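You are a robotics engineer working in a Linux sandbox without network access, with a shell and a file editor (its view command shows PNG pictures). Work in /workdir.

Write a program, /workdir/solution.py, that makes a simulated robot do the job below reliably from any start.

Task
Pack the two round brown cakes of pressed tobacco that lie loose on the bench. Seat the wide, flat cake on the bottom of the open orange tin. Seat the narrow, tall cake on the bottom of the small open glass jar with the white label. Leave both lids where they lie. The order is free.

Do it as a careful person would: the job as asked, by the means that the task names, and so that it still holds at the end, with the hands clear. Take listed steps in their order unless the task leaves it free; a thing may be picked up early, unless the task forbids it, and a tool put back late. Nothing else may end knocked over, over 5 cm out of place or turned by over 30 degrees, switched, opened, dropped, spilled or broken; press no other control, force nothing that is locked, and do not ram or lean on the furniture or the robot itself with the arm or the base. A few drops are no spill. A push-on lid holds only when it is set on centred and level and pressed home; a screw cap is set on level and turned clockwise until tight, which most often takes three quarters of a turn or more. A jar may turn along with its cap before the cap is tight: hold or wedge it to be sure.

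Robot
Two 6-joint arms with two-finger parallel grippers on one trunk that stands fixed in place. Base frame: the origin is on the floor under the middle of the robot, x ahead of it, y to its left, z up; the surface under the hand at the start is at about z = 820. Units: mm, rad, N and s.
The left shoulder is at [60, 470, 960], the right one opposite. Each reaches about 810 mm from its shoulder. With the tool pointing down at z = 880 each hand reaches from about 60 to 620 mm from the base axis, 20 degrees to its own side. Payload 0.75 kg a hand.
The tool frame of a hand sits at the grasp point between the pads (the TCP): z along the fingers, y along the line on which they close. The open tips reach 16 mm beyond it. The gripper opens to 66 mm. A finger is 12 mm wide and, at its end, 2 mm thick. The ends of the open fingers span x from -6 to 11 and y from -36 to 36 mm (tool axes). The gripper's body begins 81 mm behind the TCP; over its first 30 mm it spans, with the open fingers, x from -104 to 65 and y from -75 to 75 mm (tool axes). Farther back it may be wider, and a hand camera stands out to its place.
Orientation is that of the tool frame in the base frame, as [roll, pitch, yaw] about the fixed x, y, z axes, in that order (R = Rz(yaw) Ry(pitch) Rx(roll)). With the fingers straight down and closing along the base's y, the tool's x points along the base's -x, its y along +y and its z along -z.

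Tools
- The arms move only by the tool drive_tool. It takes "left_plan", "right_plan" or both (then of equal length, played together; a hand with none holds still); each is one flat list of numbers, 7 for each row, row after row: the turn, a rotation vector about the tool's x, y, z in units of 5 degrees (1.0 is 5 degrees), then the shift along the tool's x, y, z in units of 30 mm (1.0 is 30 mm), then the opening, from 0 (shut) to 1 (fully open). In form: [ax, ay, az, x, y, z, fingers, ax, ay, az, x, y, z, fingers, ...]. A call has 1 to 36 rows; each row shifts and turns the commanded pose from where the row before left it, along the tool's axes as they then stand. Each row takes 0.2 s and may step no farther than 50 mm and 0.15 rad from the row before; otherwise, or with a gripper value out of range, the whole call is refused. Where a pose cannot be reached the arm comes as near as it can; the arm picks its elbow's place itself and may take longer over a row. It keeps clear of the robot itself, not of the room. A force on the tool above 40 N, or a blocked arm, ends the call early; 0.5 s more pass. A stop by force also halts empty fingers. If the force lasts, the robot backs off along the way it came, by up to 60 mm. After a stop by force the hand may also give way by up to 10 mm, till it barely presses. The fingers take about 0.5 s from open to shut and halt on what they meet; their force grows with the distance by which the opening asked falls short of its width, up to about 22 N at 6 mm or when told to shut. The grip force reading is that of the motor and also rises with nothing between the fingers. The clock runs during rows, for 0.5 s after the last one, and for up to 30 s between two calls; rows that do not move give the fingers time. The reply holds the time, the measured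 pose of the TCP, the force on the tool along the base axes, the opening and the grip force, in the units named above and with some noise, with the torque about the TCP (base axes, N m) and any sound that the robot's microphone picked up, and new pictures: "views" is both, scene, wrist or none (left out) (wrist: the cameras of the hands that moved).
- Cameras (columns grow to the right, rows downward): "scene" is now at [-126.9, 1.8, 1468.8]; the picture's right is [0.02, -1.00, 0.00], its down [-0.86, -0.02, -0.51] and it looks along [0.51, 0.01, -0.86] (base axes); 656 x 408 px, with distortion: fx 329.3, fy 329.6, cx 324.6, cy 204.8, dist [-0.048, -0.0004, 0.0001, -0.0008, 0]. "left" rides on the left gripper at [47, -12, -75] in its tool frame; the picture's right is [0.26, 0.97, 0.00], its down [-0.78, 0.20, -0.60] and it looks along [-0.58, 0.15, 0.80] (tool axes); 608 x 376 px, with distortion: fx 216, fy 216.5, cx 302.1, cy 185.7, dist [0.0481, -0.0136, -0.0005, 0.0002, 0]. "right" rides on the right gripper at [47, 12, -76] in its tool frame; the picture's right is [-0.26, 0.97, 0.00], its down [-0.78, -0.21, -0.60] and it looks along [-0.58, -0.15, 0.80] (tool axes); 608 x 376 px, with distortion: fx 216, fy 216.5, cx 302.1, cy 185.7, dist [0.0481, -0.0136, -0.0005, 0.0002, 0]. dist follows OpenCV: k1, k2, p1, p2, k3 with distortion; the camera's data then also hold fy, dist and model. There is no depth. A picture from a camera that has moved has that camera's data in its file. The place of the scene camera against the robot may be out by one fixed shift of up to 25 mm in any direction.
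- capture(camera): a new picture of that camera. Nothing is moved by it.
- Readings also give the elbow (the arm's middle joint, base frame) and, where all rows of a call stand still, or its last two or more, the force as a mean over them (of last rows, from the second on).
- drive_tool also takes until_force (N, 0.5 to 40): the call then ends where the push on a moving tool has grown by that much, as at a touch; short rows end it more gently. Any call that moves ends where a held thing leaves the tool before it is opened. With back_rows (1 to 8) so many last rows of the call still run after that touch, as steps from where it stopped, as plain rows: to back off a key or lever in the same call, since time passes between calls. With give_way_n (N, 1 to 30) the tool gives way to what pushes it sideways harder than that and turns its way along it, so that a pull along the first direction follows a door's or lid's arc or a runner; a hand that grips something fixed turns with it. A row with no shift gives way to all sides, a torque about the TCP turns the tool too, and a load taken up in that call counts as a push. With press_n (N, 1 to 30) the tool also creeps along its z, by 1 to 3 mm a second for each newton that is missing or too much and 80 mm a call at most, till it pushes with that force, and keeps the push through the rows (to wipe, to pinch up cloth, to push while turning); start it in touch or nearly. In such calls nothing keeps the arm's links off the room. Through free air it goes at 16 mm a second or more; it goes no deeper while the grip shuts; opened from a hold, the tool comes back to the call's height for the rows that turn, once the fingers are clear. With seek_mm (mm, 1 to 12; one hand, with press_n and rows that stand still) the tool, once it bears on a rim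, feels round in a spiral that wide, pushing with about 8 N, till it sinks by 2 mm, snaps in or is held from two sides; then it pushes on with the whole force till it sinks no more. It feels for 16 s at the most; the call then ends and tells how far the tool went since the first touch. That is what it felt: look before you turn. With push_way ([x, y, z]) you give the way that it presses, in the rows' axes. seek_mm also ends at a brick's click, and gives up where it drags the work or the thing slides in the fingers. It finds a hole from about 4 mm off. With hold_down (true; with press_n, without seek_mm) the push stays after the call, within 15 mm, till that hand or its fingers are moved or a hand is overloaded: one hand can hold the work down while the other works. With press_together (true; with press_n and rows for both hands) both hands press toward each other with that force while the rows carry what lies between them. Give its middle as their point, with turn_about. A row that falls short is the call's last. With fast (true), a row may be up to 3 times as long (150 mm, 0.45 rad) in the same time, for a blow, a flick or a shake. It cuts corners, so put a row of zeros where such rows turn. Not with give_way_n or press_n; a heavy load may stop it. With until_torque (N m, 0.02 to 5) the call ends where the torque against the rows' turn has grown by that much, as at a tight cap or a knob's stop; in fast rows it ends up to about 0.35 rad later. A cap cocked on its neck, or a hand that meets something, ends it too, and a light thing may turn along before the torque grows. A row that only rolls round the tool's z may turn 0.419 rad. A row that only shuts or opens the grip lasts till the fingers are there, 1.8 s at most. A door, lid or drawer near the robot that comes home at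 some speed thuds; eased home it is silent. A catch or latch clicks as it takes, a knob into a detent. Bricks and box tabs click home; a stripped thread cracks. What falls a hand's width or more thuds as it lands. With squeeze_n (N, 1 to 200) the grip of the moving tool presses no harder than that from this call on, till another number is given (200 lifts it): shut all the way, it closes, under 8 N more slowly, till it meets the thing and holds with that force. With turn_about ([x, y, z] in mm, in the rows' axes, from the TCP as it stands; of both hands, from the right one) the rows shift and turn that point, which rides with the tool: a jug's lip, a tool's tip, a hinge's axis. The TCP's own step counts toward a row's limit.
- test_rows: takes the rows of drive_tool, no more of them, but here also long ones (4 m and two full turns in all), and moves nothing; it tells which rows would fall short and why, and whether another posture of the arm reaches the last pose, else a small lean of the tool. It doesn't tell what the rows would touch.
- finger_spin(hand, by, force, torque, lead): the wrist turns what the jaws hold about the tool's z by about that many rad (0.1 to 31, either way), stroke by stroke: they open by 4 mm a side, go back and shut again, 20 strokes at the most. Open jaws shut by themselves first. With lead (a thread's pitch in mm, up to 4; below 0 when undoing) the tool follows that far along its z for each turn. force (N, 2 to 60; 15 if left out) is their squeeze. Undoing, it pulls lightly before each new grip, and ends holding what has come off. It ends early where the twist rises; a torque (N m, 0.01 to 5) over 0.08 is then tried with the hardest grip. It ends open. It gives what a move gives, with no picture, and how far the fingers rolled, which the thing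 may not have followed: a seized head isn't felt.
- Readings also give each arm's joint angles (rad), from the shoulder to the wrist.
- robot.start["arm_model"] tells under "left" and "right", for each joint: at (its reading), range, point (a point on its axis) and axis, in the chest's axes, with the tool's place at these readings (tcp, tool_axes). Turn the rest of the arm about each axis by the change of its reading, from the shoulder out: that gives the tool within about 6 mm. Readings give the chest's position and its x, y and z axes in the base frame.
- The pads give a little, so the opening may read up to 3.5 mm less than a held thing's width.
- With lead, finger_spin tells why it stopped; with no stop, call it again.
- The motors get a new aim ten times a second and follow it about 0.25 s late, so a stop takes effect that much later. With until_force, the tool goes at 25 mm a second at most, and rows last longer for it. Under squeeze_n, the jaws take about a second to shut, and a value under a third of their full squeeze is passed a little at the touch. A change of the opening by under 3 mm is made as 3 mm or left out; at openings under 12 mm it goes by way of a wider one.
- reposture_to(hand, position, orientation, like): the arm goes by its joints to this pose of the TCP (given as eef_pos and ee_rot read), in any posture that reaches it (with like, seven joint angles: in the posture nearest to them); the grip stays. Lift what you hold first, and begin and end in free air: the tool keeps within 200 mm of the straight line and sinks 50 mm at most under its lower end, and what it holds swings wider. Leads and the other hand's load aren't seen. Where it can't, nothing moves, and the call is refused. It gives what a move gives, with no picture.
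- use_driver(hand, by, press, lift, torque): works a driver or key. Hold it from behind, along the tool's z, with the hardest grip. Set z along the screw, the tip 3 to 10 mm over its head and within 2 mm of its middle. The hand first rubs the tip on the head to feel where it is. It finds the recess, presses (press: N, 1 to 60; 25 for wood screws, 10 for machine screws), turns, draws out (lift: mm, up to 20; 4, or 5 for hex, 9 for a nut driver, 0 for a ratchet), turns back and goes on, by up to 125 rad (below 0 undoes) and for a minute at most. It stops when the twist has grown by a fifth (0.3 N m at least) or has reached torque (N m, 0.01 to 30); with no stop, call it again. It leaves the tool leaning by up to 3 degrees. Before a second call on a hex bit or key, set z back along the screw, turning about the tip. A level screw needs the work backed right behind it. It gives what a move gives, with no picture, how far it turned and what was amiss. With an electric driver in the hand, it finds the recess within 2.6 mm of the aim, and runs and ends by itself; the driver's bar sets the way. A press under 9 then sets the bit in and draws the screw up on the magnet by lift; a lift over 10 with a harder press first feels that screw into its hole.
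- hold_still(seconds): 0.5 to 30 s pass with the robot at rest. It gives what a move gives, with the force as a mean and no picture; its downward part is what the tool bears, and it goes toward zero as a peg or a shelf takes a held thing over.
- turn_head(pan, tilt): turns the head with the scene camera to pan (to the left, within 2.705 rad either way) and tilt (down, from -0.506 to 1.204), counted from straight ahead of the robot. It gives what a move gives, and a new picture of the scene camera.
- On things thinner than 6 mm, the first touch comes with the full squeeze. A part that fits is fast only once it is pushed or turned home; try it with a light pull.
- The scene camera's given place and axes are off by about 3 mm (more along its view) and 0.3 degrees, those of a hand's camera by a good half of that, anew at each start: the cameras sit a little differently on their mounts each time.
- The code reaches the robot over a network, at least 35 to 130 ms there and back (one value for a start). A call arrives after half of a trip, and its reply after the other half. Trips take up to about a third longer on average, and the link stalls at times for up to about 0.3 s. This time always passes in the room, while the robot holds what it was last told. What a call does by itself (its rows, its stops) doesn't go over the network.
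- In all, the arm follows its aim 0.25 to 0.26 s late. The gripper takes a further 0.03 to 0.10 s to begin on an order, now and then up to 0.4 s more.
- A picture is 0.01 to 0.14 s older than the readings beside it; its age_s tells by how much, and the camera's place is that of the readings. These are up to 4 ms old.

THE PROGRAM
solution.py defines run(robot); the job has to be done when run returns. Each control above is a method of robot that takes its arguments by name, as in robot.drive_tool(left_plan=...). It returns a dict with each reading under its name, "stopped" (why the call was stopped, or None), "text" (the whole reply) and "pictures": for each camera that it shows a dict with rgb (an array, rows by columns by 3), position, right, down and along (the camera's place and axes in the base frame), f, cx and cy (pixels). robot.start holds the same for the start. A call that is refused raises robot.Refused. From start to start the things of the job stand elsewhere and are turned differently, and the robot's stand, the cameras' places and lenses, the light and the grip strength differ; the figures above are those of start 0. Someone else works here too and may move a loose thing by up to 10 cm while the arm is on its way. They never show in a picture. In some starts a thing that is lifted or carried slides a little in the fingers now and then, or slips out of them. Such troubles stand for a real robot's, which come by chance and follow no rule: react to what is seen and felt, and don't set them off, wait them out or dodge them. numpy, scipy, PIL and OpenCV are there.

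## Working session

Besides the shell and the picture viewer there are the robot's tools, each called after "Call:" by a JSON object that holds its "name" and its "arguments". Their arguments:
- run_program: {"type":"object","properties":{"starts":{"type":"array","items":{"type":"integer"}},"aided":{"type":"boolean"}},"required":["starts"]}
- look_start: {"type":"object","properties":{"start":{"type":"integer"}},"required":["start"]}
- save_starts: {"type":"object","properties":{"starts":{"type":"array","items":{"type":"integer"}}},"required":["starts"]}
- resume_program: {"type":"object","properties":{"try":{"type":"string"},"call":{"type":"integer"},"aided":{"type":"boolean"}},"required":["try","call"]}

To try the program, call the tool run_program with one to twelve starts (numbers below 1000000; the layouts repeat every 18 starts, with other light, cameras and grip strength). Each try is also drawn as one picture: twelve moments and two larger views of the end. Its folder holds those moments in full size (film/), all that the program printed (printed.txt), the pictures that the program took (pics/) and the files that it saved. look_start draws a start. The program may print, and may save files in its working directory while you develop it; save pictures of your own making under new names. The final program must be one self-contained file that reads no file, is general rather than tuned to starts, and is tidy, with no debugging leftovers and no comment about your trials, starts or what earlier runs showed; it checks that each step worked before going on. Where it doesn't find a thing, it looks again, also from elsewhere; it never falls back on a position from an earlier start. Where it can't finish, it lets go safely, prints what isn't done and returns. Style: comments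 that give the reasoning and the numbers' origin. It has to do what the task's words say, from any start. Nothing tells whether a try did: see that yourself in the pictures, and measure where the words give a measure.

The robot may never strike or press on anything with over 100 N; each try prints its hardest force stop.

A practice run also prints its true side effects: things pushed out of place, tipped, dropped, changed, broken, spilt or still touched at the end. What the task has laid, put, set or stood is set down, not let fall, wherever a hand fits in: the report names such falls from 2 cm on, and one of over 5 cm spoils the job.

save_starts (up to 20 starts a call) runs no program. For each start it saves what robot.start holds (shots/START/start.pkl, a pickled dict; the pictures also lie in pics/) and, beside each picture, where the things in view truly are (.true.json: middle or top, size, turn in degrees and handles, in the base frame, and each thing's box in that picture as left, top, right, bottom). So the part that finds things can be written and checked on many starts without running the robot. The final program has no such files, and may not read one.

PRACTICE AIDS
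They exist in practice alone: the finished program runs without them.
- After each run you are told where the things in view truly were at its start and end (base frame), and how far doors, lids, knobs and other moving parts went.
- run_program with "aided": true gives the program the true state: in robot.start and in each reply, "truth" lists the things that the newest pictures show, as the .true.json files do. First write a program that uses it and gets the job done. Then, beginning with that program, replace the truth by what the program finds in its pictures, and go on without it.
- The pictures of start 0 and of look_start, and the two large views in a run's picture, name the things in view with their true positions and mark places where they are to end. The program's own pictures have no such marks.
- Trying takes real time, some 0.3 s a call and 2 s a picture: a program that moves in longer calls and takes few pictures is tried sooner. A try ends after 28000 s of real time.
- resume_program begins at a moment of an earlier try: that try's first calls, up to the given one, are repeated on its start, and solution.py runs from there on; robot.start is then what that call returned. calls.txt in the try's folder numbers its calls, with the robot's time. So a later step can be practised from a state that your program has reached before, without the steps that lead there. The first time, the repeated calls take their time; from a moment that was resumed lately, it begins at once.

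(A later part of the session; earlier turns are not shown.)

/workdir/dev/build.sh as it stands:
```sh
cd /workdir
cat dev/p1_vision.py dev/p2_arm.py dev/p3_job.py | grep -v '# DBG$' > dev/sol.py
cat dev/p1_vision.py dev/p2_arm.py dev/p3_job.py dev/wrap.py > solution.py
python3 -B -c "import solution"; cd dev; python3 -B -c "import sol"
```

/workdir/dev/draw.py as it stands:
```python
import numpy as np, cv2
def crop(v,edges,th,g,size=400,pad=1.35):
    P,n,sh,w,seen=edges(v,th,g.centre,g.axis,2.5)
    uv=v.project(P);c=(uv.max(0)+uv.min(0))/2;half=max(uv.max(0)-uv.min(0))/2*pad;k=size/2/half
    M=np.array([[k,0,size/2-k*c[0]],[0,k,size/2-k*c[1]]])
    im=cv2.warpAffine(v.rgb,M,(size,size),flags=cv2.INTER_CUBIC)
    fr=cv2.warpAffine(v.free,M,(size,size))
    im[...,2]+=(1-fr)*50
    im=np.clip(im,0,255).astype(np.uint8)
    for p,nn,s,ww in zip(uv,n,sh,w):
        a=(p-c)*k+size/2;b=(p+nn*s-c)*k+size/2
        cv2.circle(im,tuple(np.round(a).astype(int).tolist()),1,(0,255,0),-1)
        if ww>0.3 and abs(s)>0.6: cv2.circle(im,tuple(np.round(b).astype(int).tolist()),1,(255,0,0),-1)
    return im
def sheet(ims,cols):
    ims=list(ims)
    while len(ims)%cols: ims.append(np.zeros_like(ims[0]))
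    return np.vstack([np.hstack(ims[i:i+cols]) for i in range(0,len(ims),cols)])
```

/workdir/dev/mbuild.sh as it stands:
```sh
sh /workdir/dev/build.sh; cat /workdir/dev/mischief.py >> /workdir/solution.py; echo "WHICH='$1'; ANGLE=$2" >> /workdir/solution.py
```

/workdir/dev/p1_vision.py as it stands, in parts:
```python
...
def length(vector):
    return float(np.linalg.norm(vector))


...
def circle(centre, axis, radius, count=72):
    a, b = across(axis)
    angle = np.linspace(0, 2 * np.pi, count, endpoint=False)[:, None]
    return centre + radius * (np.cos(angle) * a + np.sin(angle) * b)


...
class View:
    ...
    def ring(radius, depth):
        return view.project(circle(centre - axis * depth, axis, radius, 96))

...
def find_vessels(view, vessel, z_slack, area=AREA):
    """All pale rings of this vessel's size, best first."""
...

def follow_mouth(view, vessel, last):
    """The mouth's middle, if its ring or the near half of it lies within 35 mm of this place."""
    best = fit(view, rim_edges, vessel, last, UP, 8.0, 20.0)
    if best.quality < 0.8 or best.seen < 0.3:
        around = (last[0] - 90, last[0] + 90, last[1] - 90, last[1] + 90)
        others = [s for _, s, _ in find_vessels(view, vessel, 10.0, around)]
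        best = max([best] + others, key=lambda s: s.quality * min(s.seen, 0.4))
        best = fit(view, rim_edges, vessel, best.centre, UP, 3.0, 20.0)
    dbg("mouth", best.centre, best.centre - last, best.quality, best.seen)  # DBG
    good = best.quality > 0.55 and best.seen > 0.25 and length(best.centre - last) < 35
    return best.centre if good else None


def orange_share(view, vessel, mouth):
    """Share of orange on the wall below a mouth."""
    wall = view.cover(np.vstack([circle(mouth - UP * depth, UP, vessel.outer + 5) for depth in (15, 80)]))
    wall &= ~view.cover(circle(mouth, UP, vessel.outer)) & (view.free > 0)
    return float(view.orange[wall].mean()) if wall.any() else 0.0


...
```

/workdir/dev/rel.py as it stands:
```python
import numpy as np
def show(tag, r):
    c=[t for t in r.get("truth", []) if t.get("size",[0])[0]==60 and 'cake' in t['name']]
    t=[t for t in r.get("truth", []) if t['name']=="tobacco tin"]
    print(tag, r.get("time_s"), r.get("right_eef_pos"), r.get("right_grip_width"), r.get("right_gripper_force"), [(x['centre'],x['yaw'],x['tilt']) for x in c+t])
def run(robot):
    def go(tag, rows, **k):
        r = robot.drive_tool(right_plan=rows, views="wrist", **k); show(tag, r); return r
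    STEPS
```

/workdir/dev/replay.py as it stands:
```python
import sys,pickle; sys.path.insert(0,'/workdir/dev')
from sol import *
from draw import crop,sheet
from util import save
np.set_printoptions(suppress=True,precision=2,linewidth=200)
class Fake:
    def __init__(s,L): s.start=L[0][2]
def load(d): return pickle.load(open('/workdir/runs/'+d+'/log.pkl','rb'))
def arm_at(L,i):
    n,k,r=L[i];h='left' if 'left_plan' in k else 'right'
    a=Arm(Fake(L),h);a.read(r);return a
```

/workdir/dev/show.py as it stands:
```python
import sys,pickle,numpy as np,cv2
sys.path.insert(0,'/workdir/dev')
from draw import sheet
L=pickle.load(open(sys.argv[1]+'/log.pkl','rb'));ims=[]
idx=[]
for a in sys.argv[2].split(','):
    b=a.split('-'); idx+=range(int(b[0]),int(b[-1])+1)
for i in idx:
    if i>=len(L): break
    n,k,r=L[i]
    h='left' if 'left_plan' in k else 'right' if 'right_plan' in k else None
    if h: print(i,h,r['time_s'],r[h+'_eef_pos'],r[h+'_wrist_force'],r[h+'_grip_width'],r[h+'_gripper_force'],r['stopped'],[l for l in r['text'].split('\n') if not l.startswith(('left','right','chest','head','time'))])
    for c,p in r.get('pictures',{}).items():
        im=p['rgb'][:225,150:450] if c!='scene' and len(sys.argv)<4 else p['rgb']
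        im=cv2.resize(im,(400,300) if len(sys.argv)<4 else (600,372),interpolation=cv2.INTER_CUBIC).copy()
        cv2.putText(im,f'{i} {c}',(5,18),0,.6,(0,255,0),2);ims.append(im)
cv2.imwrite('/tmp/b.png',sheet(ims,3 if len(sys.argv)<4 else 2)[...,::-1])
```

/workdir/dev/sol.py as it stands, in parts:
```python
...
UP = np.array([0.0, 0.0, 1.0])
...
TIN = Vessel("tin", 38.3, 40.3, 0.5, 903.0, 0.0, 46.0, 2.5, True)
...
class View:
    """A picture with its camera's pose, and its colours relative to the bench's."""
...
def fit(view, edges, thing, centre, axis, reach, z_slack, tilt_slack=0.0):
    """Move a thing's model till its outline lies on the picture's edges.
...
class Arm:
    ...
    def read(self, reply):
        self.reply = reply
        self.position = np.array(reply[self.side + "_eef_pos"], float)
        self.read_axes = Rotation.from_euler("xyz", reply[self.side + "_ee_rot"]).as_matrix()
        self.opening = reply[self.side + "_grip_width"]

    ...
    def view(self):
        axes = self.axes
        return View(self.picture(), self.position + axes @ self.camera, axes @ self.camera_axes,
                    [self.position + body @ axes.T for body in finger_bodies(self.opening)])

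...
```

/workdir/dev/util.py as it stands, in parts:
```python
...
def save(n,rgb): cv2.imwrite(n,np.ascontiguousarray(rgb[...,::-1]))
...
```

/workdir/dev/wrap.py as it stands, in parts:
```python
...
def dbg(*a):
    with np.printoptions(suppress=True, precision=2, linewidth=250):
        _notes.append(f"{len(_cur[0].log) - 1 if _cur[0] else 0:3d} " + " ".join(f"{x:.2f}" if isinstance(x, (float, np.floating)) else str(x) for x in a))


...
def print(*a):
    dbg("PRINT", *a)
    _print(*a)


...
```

```bash
cd /workdir; python3 - <<'E'
import glob,re,numpy as np
for d in sorted(glob.glob('runs/0*')):
    if d[5:8]<'006' : continue
    try: lines=open(d+'/notes.txt').read().split('\n')
    except: continue
    out=[];last=None
    for l in lines:
        w=l.split()
        if len(w)<2: continue
        if w[1]=='grasp': out.append('|');last=None
        if w[1]=='held':
            v=[float(x) for x in re.findall(r'-?\d+\.?\d*',l.split('[')[1].split(']')[0])]
            if last is None: out.append(('F' if v[2]<22 and float(w[-1])>48 else 'T')+f'{v[2]:.0f}');last=v[2]
            elif v[2]-last>1.5: out.append(f'+{v[2]-last:.1f}');last=v[2]
        if 'left the tool' in l: out.append('OUT'+re.findall(r'row (\d+)',l)[0])
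        if 'tipped' in l: out.append('tip')
        if 'no longer' in l: out.append('moved-'+w[3])
    print(d[5:],' '.join(out))
E
for s in 108 109 110 111; do echo == $s; grep -E "grasp|hover|SWUNG|BACK|set down|PRINT" runs/014_start$s/notes.txt | cut -c1-150; done
```

```text
006_start0 | moved-flat | F21 | T29
006_start12 | moved-flat | F21 | T29
006_start16 | F21 +2.1 | T30 OUT6 | T30 OUT8 | T31 +1.7
006_start3 | moved-flat | F21 +1.9 moved-tin OUT5 | T29 +3.4
007_start1 | F18 | moved-tall | T22 moved-tall moved-tall
007_start16 | F17 | moved-tall | T24
007_start2 | F16 | T22
007_start3 | F16 | T23 +6.2
007_start4 | F15 +7.6 OUT6 | F17 +6.7 | T24
007_start6 | F17 | T24
008_start1 | moved-flat | F15 | T24
008_start10 | F16 | T24
008_start11 | F16 OUT7 | F16 +3.0 OUT11 | F17 OUT8 | F15 | T22 +2.3 +2.3
008_start7 | F16 OUT8 | F16 +6.3 +1.8 | T23 OUT8 | T24
008_start8 | F15 | T23
008_start9 | F16 | T22
013_start103 | F18 +4.9 +3.1 | T22 OUT8 | T23
013_start104 | F16 | moved-tall | T22
013_start105 | moved-flat | F14 | T23 +2.8
013_start106 | F15 | T24 +3.8
013_start107 | moved-flat | F16 | T22 OUT7 | T22 +4.4
013_start116 | F15 | T23
014_start108 | F15 OUT8 | F15 +3.8 | T22 OUT6 | T22 tip | T24 OUT6 | T22
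014_start109 | moved-flat | F17 +3.1 | T22 tip | T22 +1.5
014_start110 | F16 | T22 OUT5 | T23 OUT8 | T23 tip | T7 OUT6 | T9 | T22 +4.3
014_start111 | F15 moved-tin moved-tin moved-tin | F14 | T23 OUT6 | T23 tip | T23
== 108
  4 hover [(0.85, 'flat cake', array([ 1.95, 21.66,  3.52]), array([-0.04, -0.09,  1.  ]))]
  4 grasp 25 lean 0.00 spin -0.00
 12 PRINT right arm stopped: stopped in row 8 (right hand): the held thing left the tool; the commanded pose is now the measured one
 17 hover [(0.92, 'flat cake', array([-8.61,  4.01,  3.65]), array([ 0.01, -0.02,  1.  ]))]
 17 grasp 25 lean 0.00 spin -0.00
 42 hover [(0.88, 'tall cake', array([-3.02,  2.04, -0.48]), array([0.05, 0.04, 1.  ]))]
 42 grasp 24 lean 0.00 spin 15.00
 49 PRINT left arm stopped: stopped in row 6 (left hand): the held thing left the tool; the commanded pose is now the measured one
 54 hover [(0.88, 'tall cake', array([-0.53, -0.99,  2.05]), array([0.01, 0.01, 1.  ]))]
 54 grasp 24 lean 0.00 spin 15.00
 63 PRINT test: tipped out
 67 hover [(0.86, 'tall cake', array([-1.15, -3.07,  2.22]), array([0.  , 0.02, 1.  ]))]
 67 grasp 23 lean 0.00 spin 30.00
 74 PRINT left arm stopped: stopped in row 6 (left hand): the held thing left the tool; the commanded pose is now the measured one
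 79 hover [(0.84, 'tall cake', array([-2.83, -3.46,  1.9 ]), array([0.01, 0.01, 1.  ]))]
 79 grasp 23 lean 0.00 spin 30.00
== 109
  4 hover [(0.85, 'flat cake', array([-19.51, -13.8 ,   0.49]), array([-0.01,  0.03,  1.  ])), (0.03, 'tall cake', array([39.37, 75.21,  9.26]), array
  4 grasp 25 lean 0.00 spin -0.00
  7 PRINT the flat cake is no longer where it was
 11 hover [(0.94, 'flat cake', array([  1.76, -16.44,   1.36]), array([0.01, 0.02, 1.  ])), (0.25, 'tall cake', array([145.14, 154.43,  -6.03]), array
 11 grasp 25 lean 0.00 spin 0.00
 31 hover [(0.9, 'tall cake', array([12.77, 10.54,  0.5 ]), array([-0.06, -0.05,  1.  ]))]
 31 grasp 22 lean 0.00 spin 30.00
 41 PRINT test: tipped out
 45 hover [(0.89, 'tall cake', array([ 2.01, -0.96,  0.7 ]), array([-0.01,  0.  ,  1.  ]))]
 45 grasp 21 lean 0.00 spin 60.00
== 110
  4 hover [(0.94, 'flat cake', array([9.74, 1.72, 0.57]), array([-0.04, -0.06,  1.  ])), (0.33, 'tall cake', array([-35.08, 228.98,  -9.86]), array([ 
  4 grasp 25 lean 0.00 spin 0.00
 23 hover [(0.89, 'tall cake', array([ -1.66, -11.44,   0.18]), array([-0.  ,  0.04,  1.  ])), (0.05, 'tall cake', array([ 351.55, -461.47,   -2.68]),
 23 grasp 25 lean 9.00 spin 0.00
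 31 PRINT left arm stopped: stopped in row 5 (left hand): the held thing left the tool; the commanded pose is now the measured one
 36 hover [(0.89, 'tall cake', array([-0.21,  2.47,  1.  ]), array([-0.  , -0.01,  1.  ]))]
 36 grasp 25 lean 9.00 spin -0.00
 43 PRINT left arm stopped: stopped in row 8 (left hand): the held thing left the tool; the commanded pose is now the measured one
 47 hover [(0.89, 'tall cake', array([0.31, 2.43, 1.2 ]), array([-0.  , -0.02,  1.  ]))]
 47 grasp 25 lean 9.00 spin -0.00
 56 PRINT test: tipped out
 60 hover [(0.86, 'tall cake', array([-0.73,  3.67,  4.41]), array([-0.08,  0.99,  0.06]))]
 60 grasp 9 lean -30.00 spin -34.45
 68 PRINT left arm stopped: stopped in row 6 (left hand): the held thing left the tool; the commanded pose is now the measured one
 73 hover [(0.85, 'tall cake', array([-0.74,  3.95,  4.65]), array([-0.23,  0.97,  0.06]))]
 73 grasp 12 lean -30.00 spin -26.07
 83 set down 20.55 [263.43 344.65 850.28] 62.77 -91.38
 94 hover [(0.9, 'tall cake', array([-1.59,  1.64,  2.62]), array([ 0.01, -0.03,  1.  ]))]
 94 grasp 25 lean 9.00 spin -0.00
== 111
  4 hover [(0.93, 'flat cake', array([17.43, -0.44, -2.37]), array([-0.08, -0.01,  1.  ]))]
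  4 grasp 25 lean 0.00 spin 0.00
 18 PRINT the tin is no longer where it was
 20 PRINT the tin is no longer where it was
 23 PRINT the tin is no longer where it was
 25 PRINT the tin was not found under the flat cake
 27 set down 20.14 [ 278.92 -179.25  847.14] 0.00 89.79
 39 hover [(0.93, 'flat cake', array([ 2.89,  1.27, -2.6 ]), array([-0.03, -0.  ,  1.  ]))]
 39 grasp 25 lean 0.00 spin 0.00
 60 hover [(0.91, 'tall cake', array([ 9.08, 16.56,  0.74]), array([-0.02, -0.02,  1.  ]))]
 60 grasp 22 lean 0.00 spin 45.00
 68 PRINT left arm stopped: stopped in row 6 (left hand): the held thing left the tool; the commanded pose is now the measured one
 73 hover [(0.91, 'tall cake', array([-1.38, -0.4 ,  1.93]), array([-0.  ,  0.01,  1.  ]))]
 73 grasp 22 lean 0.00 spin 45.00
 83 PRINT test: tipped out
 87 hover [(0.91, 'tall cake', array([-0.04, -2.08,  2.94]), array([-0.01,  0.01,  1.  ]))]
 87 grasp 21 lean 0.00 spin 60.00
```

```bash
cd /workdir; awk '$1>=12 && $1<=26 || $1>=46 && $1<=54' runs/014_start111/notes.txt | grep -v survey | cut -c1-170; python3 dev/show.py runs/014_start111 14-18,20,23,49,50 >/dev/null
```

```text
 12 near [ -0.74   1.25 -30.62] [-1.11  0.48] 0.95
 13 near [ -2.12   0.55 -23.92] [-1.07  0.27] 0.90
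 14 near [  0.78  -0.18 -15.02] [-1.14 -0.14] 0.91
 15 near [ 0.64 -0.33  0.04] [-0.73  0.41] 0.93
 16 held [ 1.23 -0.05 15.36] [-1.58 -0.72] 0.89 57.80
 16 held [ 1.23 -0.1  15.23] [-0.37 -0.68] 0.89 57.80
 17 held [ 1.18 -0.07 15.31] [ 0.4  -0.22] 0.88 57.80
 18 held [ 1.21 -0.1  14.91] [-0.57 -0.2 ] 0.88 57.80
 18 mouth [263.56 -26.74 892.96] [  1.97   4.62 -10.29] 0.55 0.42
 18 PRINT the tin is no longer where it was
 20 held [ 1.24 -0.14 14.83] [-0.71  0.43] 0.80 57.80
 20 mouth [263.5  -26.87 893.65] [ 2.43  4.69 -9.94] 0.54 0.43
 20 PRINT the tin is no longer where it was
 22 held [ 1.2  -0.18 14.89] [-0.87 -0.05] 0.88 57.80
 22 mouth [263.38 -26.51 891.94] [  2.31   5.04 -11.54] 0.57 0.42
 22 over  46.67 56.03 [-1.24 -5.51] -3.67 False tilt [-0.28 -0.19] TRUE miss [ -5. -12.] gap 41.0 tilt 1
 23 held [ 1.31 -0.04 15.14] [ 0.31 -0.06] 0.88 57.80
 23 mouth [264.33 -24.67 889.6 ] [ 0.95  1.84 -2.33] 0.50 0.48
 23 PRINT the tin is no longer where it was
 25 PRINT the tin was not found under the flat cake
 46 held [ 0.54 -0.16 14.39] [-4.1  -2.46] 0.88 57.70
 46 held [ 0.53 -0.19 14.33] [-0.25 -0.25] 0.89 57.70
 47 held [ 0.48 -0.12 14.41] [0.94 0.06] 0.89 57.70
 48 held [ 0.53 -0.2  14.15] [ 0.23 -0.09] 0.88 57.70
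 48 mouth [263.25 -24.55 900.63] [ 3.43  5.69 -2.67] 0.89 0.38
 48 over  37.42 46.02 [-3.1  -8.01] -2.79 False tilt [-0.09 -0.22] TRUE miss [ -6. -12.] gap 40.0 tilt 2
 49 held [ 0.57 -0.16 14.21] [ 0.57 -0.06] 0.86 57.70
 49 mouth [264.73 -22.54 901.95] [1.47 2.01 1.32] 0.91 0.46
 49 over  13.43 22.14 [-3.27 -1.45] -2.61 False tilt [0.13 0.23] TRUE miss [-5. -3.] gap 18.0 tilt 1
 50 held [ 0.65 -0.08 14.18] [0.73 0.35] 0.89 57.70
 50 mouth [264.94 -22.67 901.6 ] [ 0.21 -0.13 -0.35] 0.93 0.46
 50 over  11.31 19.97 [-1.18  0.11] -3.11 False tilt [ 0.07 -0.06] TRUE miss [-3. -2.] gap 15.0 tilt 2
 51 held [ 0.72 -0.22 14.3 ] [ 1.85 -1.05] 0.86 57.70
 51 mouth [265.46 -22.48 901.99] [0.52 0.19 0.39] 0.91 0.49
 51 over  7.00 15.72 [0.75 2.72] -6.62 False tilt [-0.15 -0.52] TRUE miss [0. 1.] gap 11.0 tilt 2
 52 held [ 0.61 -0.25 13.94] [-0.27 -0.25] 0.86 57.70
 52 mouth [265.44 -22.22 901.91] [-0.02  0.26 -0.08] 0.89 0.47
 52 over  3.94 12.33 [0.4  0.59] -6.12 False tilt [ 0.02 -0.29] TRUE miss [-1. -1.] gap 8.0 tilt 2
 53 held [ 0.52 -0.15 14.39] [0.91 0.11] 0.82 57.70
 53 mouth [265.74 -21.47 902.14] [0.3  0.76 0.23] 0.95 0.44
 53 over in -5.28 3.14 [ 0.08 -1.34] -6.07 False tilt [ 0.09 -0.01] TRUE miss [-1. -2.] gap -1.0 tilt 1
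 54 held [ 0.51 -0.31 13.98] [-0.48 -0.49] 0.84 57.70
 54 mouth [266.05 -20.86 902.5 ] [0.31 0.61 0.36] 0.97 0.42
 54 over in -9.64 -1.21 [-2.01 -0.73] -5.21 False tilt [-0.01  0.36] TRUE miss [-2. -1.] gap -5.0 tilt 1
```

View /tmp/b.png

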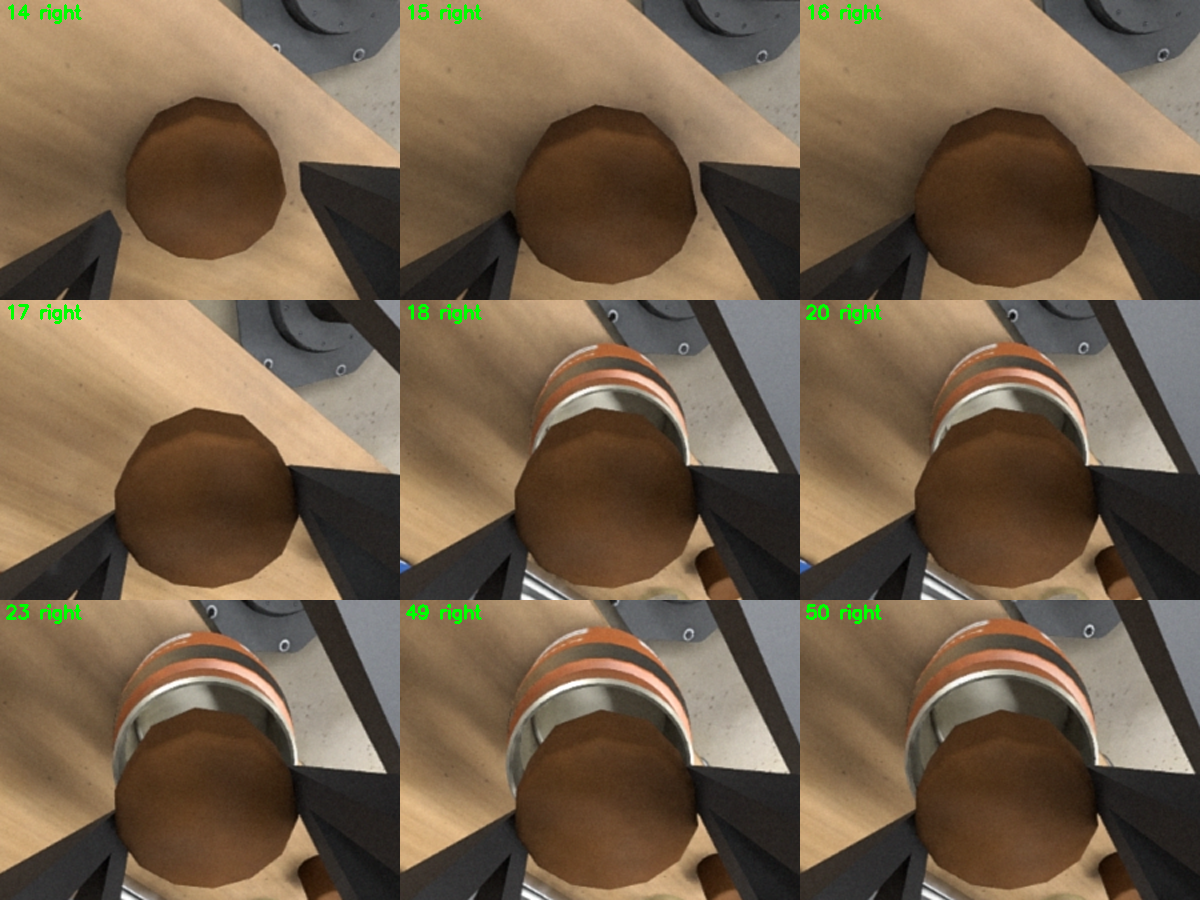

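```bash
cd /workdir/dev; nproc; cat > harvest.py <<'E'
import sys,pickle,glob,os,numpy as np,io,contextlib
from multiprocessing import Pool
class Fake:
    class Refused(Exception): pass
    def __init__(s,L): s.L,s.i,s.start=L,0,L[0][2]
    def __getattr__(s,name):
        def call(**k):
            s.i+=1
            if s.i>=len(s.L) or s.L[s.i][0]!=name: raise StopIteration
            return s.L[s.i][2]
        return call
def one(d):
    name=d.split('/')[-1];out=f'/tmp/harv/{name}.pkl'
    if os.path.exists(out) or not os.path.exists(d+'/log.pkl'): return
    L=pickle.load(open(d+'/log.pkl','rb'));g={'__name__':'m'};exec(open(d+'/solution.py').read(),g)
    R=Fake(L);rec=[];fm=g['follow_mouth']
    def hook(view,vessel,last):
        r=fm(view,vessel,last)
        rec.append(dict(i=R.i,rgb=view.rgb.astype(np.uint8),cam=dict(f=view.focal[0],fy=view.focal[1],cx=view.middle[0],cy=view.middle[1],dist=view.dist),position=view.position,axes=view.axes,free=view.free>0,vessel=vessel.name,last=last,result=r))
        return r
    g['follow_mouth']=hook
    try:
        with contextlib.redirect_stdout(io.StringIO()): g['_run'](R)
    except (StopIteration,RuntimeError): print('diverged',name,R.i)
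    pickle.dump(rec,open(out,'wb'))
if __name__=='__main__':
    os.makedirs('/tmp/harv',exist_ok=True)
    with Pool(4) as p: p.map(one,[d for d in sorted(glob.glob('/workdir/runs/0*')) if d.split('/')[-1]>='008'],1)
E
time python3 harvest.py; cat > t16.py <<'E'
from replay import *
import sol
def mk(r):
    v=View({'rgb':r['rgb'],**r['cam']},r['position'],r['axes']);v.free=r['free'].astype(np.float32);return v
if __name__=='__main__':
    ims=[]
    for r in pickle.load(open('/tmp/harv/014_start111.pkl','rb'))[:5]:
        v=mk(r)
        s=fit(v,rim_edges,TIN,r['last'],UP,8.,20.)
        alt=[fit(v,rim_edges,TIN,r['last']+[dx,dy,dz],UP,4.,20.) for dx,dy in ((0,0),(4,4),(-4,4),(4,-4),(-4,-4),(0,8)) for dz in (-6,0,6)]
        b=max(alt,key=lambda s:s.quality)
        print(r['i'],s.centre,s.quality,b.centre,b.quality)
        ims+=[crop(v,rim_edges,TIN,s),crop(v,rim_edges,TIN,b)]
    save('/tmp/b.png',sheet(ims[:2]+ims[6:],3))
E
python3 t16.py
```

```text
2
18 [263.58 -26.87 893.74] 0.575 [265.77 -23.49 899.81] 0.8823529411764706
20 [265.27 -34.13 918.8 ] 0.30434782608695654 [265.72 -23.64 900.11] 0.8823529411764706
22 [265.23 -34.04 918.71] 0.32608695652173914 [265.62 -23.54 899.62] 0.8571428571428571
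23 [264.32 -24.66 889.62] 0.5 [266.5  -22.16 899.25] 0.9512195121951219
38 [264.57 -24.58 896.99] 0.9361702127659575 [264.57 -24.58 897.  ] 0.9361702127659575
real	1m31.843s
user	2m48.749s
sys	0m4.697s
```

View /tmp/b.png

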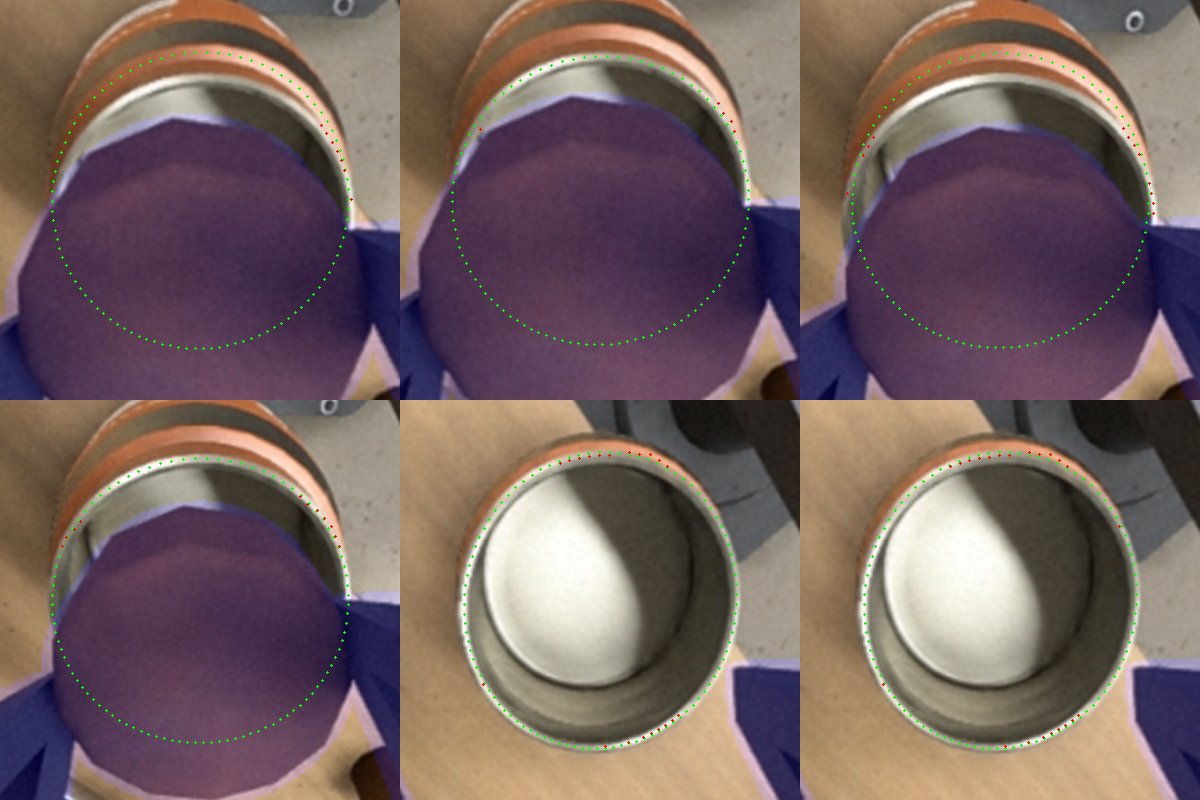

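```bash
cd /workdir/dev; python3 - <<'E'
s=open('p1_vision.py').read()
a=s.index('def follow_mouth');b=s.index('def orange_share')
s=s[:a]+'''def follow_mouth(view, vessel, last):
    """The mouth's middle, if its ring or the near half of it lies within 35 mm of this place."""
    def merit(sighting):
        return sighting.quality * min(sighting.seen, 0.4)

    best = fit(view, rim_edges, vessel, last, UP, 6.0, 20.0)
    if merit(best) < 0.33:
        around = (last[0] - 90, last[0] + 90, last[1] - 90, last[1] + 90)
        guesses = [last, *circle(last, UP, 6.0, 6), *circle(last, UP, 12.0, 10),
                   *(ring.centre for _, ring, _ in find_vessels(view, vessel, 10.0, around))]
        best = max([best] + [fit(view, rim_edges, vessel, guess, UP, 4.0, 20.0) for guess in guesses], key=merit)
    dbg("mouth", best.centre, best.centre - last, best.quality, best.seen)  # DBG
    good = best.quality > 0.55 and best.seen > 0.25 and length(best.centre - last) < 35
    return best.centre if good else None


'''+s[b:]
open('p1_vision.py','w').write(s)
E
sh build.sh; cat > t17.py <<'E'
from t16 import *
import glob,time
import p1_vision as V
last=[None]
V.dbg=lambda *a:last.__setitem__(0,a)
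n=0;T=0;qs=[]
for f in sorted(glob.glob('/tmp/harv/*.pkl')):
    for r in pickle.load(open(f,'rb')):
        v=mk(r);ves=V.TIN if r['vessel']=='tin' else V.JAR
        t=time.time();m=V.follow_mouth(v,ves,r['last']);T+=time.time()-t;n+=1
        _,c,d,q,seen=last[0];qs.append(q)
        if m is None or r['result'] is None or length(m-r['result'])>1.2 or q<0.7: print(f[10:-4],r['i'],ves.name,'old',None if r['result'] is None else r['result']-r['last'],'new',d,round(q,2),round(seen,2))
print(n,T/n,np.percentile(qs,[1,5,25,50]))
E
python3 t17.py
```

```text
008_start10 44 jar old [ 0.08 -2.85  1.69] new [ 0.08 -2.52  2.85] 0.85 1.0
008_start7 31 tin old [-0.06 -0.3   0.3 ] new [ 0.4  -0.11  1.92] 0.68 0.52
008_start7 43 tin old [-0.27  0.07  0.17] new [-0.27  0.07  0.17] 0.6 0.75
008_start7 51 tin old [ 0.03 -0.16  1.25] new [-0.11 -0.01 -0.5 ] 0.77 0.49
008_start7 52 tin old [ 0.11  0.35 -1.8 ] new [0.15 0.1  1.94] 0.61 0.74
008_start7 53 tin old [-0.24  0.49  1.45] new [0.5  0.67 3.53] 0.74 0.41
008_start7 55 tin old [-0.16 -0.17 -0.26] new [ 0.6  -0.14  1.86] 0.73 0.47
008_start7 62 tin old None new [0.87 0.29 3.3 ] 0.6 0.73
008_start8 30 tin old [ 0.32  0.22 -4.19] new [ 0.32  0.22 -4.19] 0.68 0.94
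008_start9 47 jar old [-0.05  0.22  1.97] new [ 0.16 -0.48 -1.37] 0.86 0.45
013_start103 15 tin old [ 0.03 -0.78  2.67] new [ 1.01 -0.91 -0.91] 0.76 0.48
013_start103 29 tin old [ 1.16  1.09 -1.38] new [0.23 0.92 0.79] 0.76 0.95
013_start104 14 tin old [-6.63  4.9   2.83] new [-6.8   5.49  1.36] 0.79 0.44
013_start105 65 jar old [ 0.03 -0.43  0.51] new [ 0.44 -0.53 -0.97] 0.84 0.39
013_start116 13 tin old [ 1.09  3.28 -9.49] new [2.99 3.92 5.21] 0.81 0.38
013_start116 20 tin old [ 1.01  0.48 -3.83] new [ 0.98  0.49 -3.78] 0.66 0.93
014_start108 26 tin old [ 4.28  6.65 -8.01] new [ 4.18  6.28 -6.28] 0.77 0.31
014_start108 88 jar old [ 0.73 -0.46  2.63] new [ 0.74 -0.46  2.6 ] 0.69 0.53
014_start108 89 jar old [-0.54  0.06 -1.87] new [-0.52  0.06 -1.84] 0.65 0.57
014_start108 90 jar old [0.18 0.07 0.36] new [0.13 0.07 0.3 ] 0.62 0.54
014_start108 93 jar old [ 0.51  0.37 -0.83] new [ 0.5   0.33 -0.79] 0.62 0.49
014_start108 94 jar old [0.16 0.24 0.16] new [0.16 0.24 0.17] 0.7 0.48
014_start110 14 tin old [ 0.43 -0.12  2.47] new [ 0.43 -0.13  2.48] 0.7 0.48
014_start111 18 tin old None new [ 4.2   7.86 -3.45] 0.91 0.34
014_start111 20 tin old None new [ 4.65  7.93 -3.6 ] 0.88 0.35
014_start111 22 tin old [  2.31   5.04 -11.54] new [ 4.55  8.02 -3.95] 0.86 0.36
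014_start111 23 tin old None new [3.11 4.35 7.39] 0.95 0.43
328 0.12552219556599128 [0.62 0.73 0.84 0.92]
```

```bash
cd /workdir; python3 - <<'E'
s=open('/workdir/dev/rel.py').read().replace("STEPS",'''r=go("turn",[0,1.2,0,0,0,0,0]+[0]*7, turn_about=[0,0,14])
    go("open",[0,0,0,0,0,0,64.7/66]*4)''')
open('/workdir/solution.py','w').write(s)
E
```

```text
(no output)
```

Call:
{"name": "resume_program", "arguments": {"try": "013_start116", "call": 17, "aided": true}}

```text
start 116: the program ran to its end; ended at 33 s after 2 calls; force stops 0; side effects: none; picture: runs/015_start116/film.png
truly, at the start (base frame, mm): pressed tobacco cake middle [276.0, -274.0, 832.0], turned -166.0 degrees; pressed tobacco cake middle [269.0, 64.0, 842.0], turned -41.0 degrees; jar top [383.0, 129.0, 824.0], turned 72.0 degrees; sample jar middle [383.0, 129.0, 864.0], turned 72.0 degrees; tobacco tin middle [373.0, -32.0, 861.0], turned -54.0 degrees; second flip-top pack lid middle [510.0, 150.0, 915.0], turned to -0.0 degrees (shut 0.0, open 130.0); cigarette middle [470.0, 30.0, 828.0], turned -89.0 degrees; tobacco pouch middle [554.0, -150.0, 826.0]; lid middle [550.0, -330.0, 827.0], turned -90.0 degrees; flip-top pack middle [510.0, 150.0, 860.0], turned -98.0 degrees; lid middle [370.0, 280.0, 827.0], turned -90.0 degrees; cigarette middle [493.0, 30.0, 828.0], turned -88.0 degrees; flip-top pack lid middle [530.0, 233.0, 904.0], turned to 115.0 degrees (shut 0.0, open 130.0); flip-top pack middle [500.0, 230.0, 860.0], turned -85.0 degrees; cigarette tray middle [505.0, 30.0, 829.0], turned -90.0 degrees; pouch sealer timer dial middle [618.0, -200.0, 845.0], turned to 0.0 degrees (shut 0.0, open 120.0)
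truly, at the end (base frame, mm): pressed tobacco cake middle [372.0, -34.0, 836.0], turned -154.0 degrees; tin open top [373.0, -32.0, 824.0], turned -54.0 degrees; pressed tobacco cake middle [269.0, 64.0, 842.0], turned -41.0 degrees; jar top [383.0, 129.0, 824.0], turned 72.0 degrees; tobacco tin middle [373.0, -32.0, 861.0], turned -54.0 degrees; cigarette middle [470.0, 30.0, 828.0], turned -89.0 degrees; cigarette middle [493.0, 30.0, 828.0], turned -88.0 degrees; sample jar middle [383.0, 129.0, 864.0], turned 72.0 degrees; cigarette tray middle [505.0, 30.0, 829.0], turned -90.0 degrees; cigarette middle [516.0, 30.0, 828.0], turned -91.0 degrees; torn cigarette middle [539.0, 30.0, 828.0], turned -87.0 degrees; second flip-top pack lid middle [510.0, 150.0, 915.0], turned to -0.0 degrees (shut 0.0, open 130.0); tobacco pouch middle [554.0, -150.0, 826.0]; flip-top pack middle [510.0, 150.0, 860.0], turned -98.0 degrees; pouch drawer middle [417.0, 117.0, 702.0], slid to 0.0 (shut 0.0, open 348.0); lid middle [370.0, 280.0, 827.0], turned -90.0 degrees
truly, parts that move: second flip-top pack lid turns from 0 (shut) to 130 (open) degrees: -0 at the start, -0 to -0 on the way, -0 at the end; flip-top pack lid turns from 0 (shut) to 130 (open) degrees: 115 at the start, 115 to 115 on the way, 115 at the end; pouch sealer timer dial turns from 0 (shut) to 120 (open) degrees: 0 at the start, 0 to 0 on the way, 0 at the end; stationery drawer slides from 0 (shut) to 348 (open) mm: 0 at the start, 0 to 0 on the way, 0 at the end; pouch drawer slides from 0 (shut) to 348 (open) mm: 0 at the start, 0 to 0 on the way, 0 at the end
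turn 30.6 [373.8, -33.4, 921.1] 57.4 7.0 [([372.0, -34.0, 903.0], -155.0, 6), ([373.0, -32.0, 861.0], -54.0, 0)]
open 33.1 [374.2, -33.3, 920.1] 64.2 0.0 [([372.0, -34.0, 836.0], -154.0, 0), ([373.0, -32.0, 861.0], -54.0, 0)]
```

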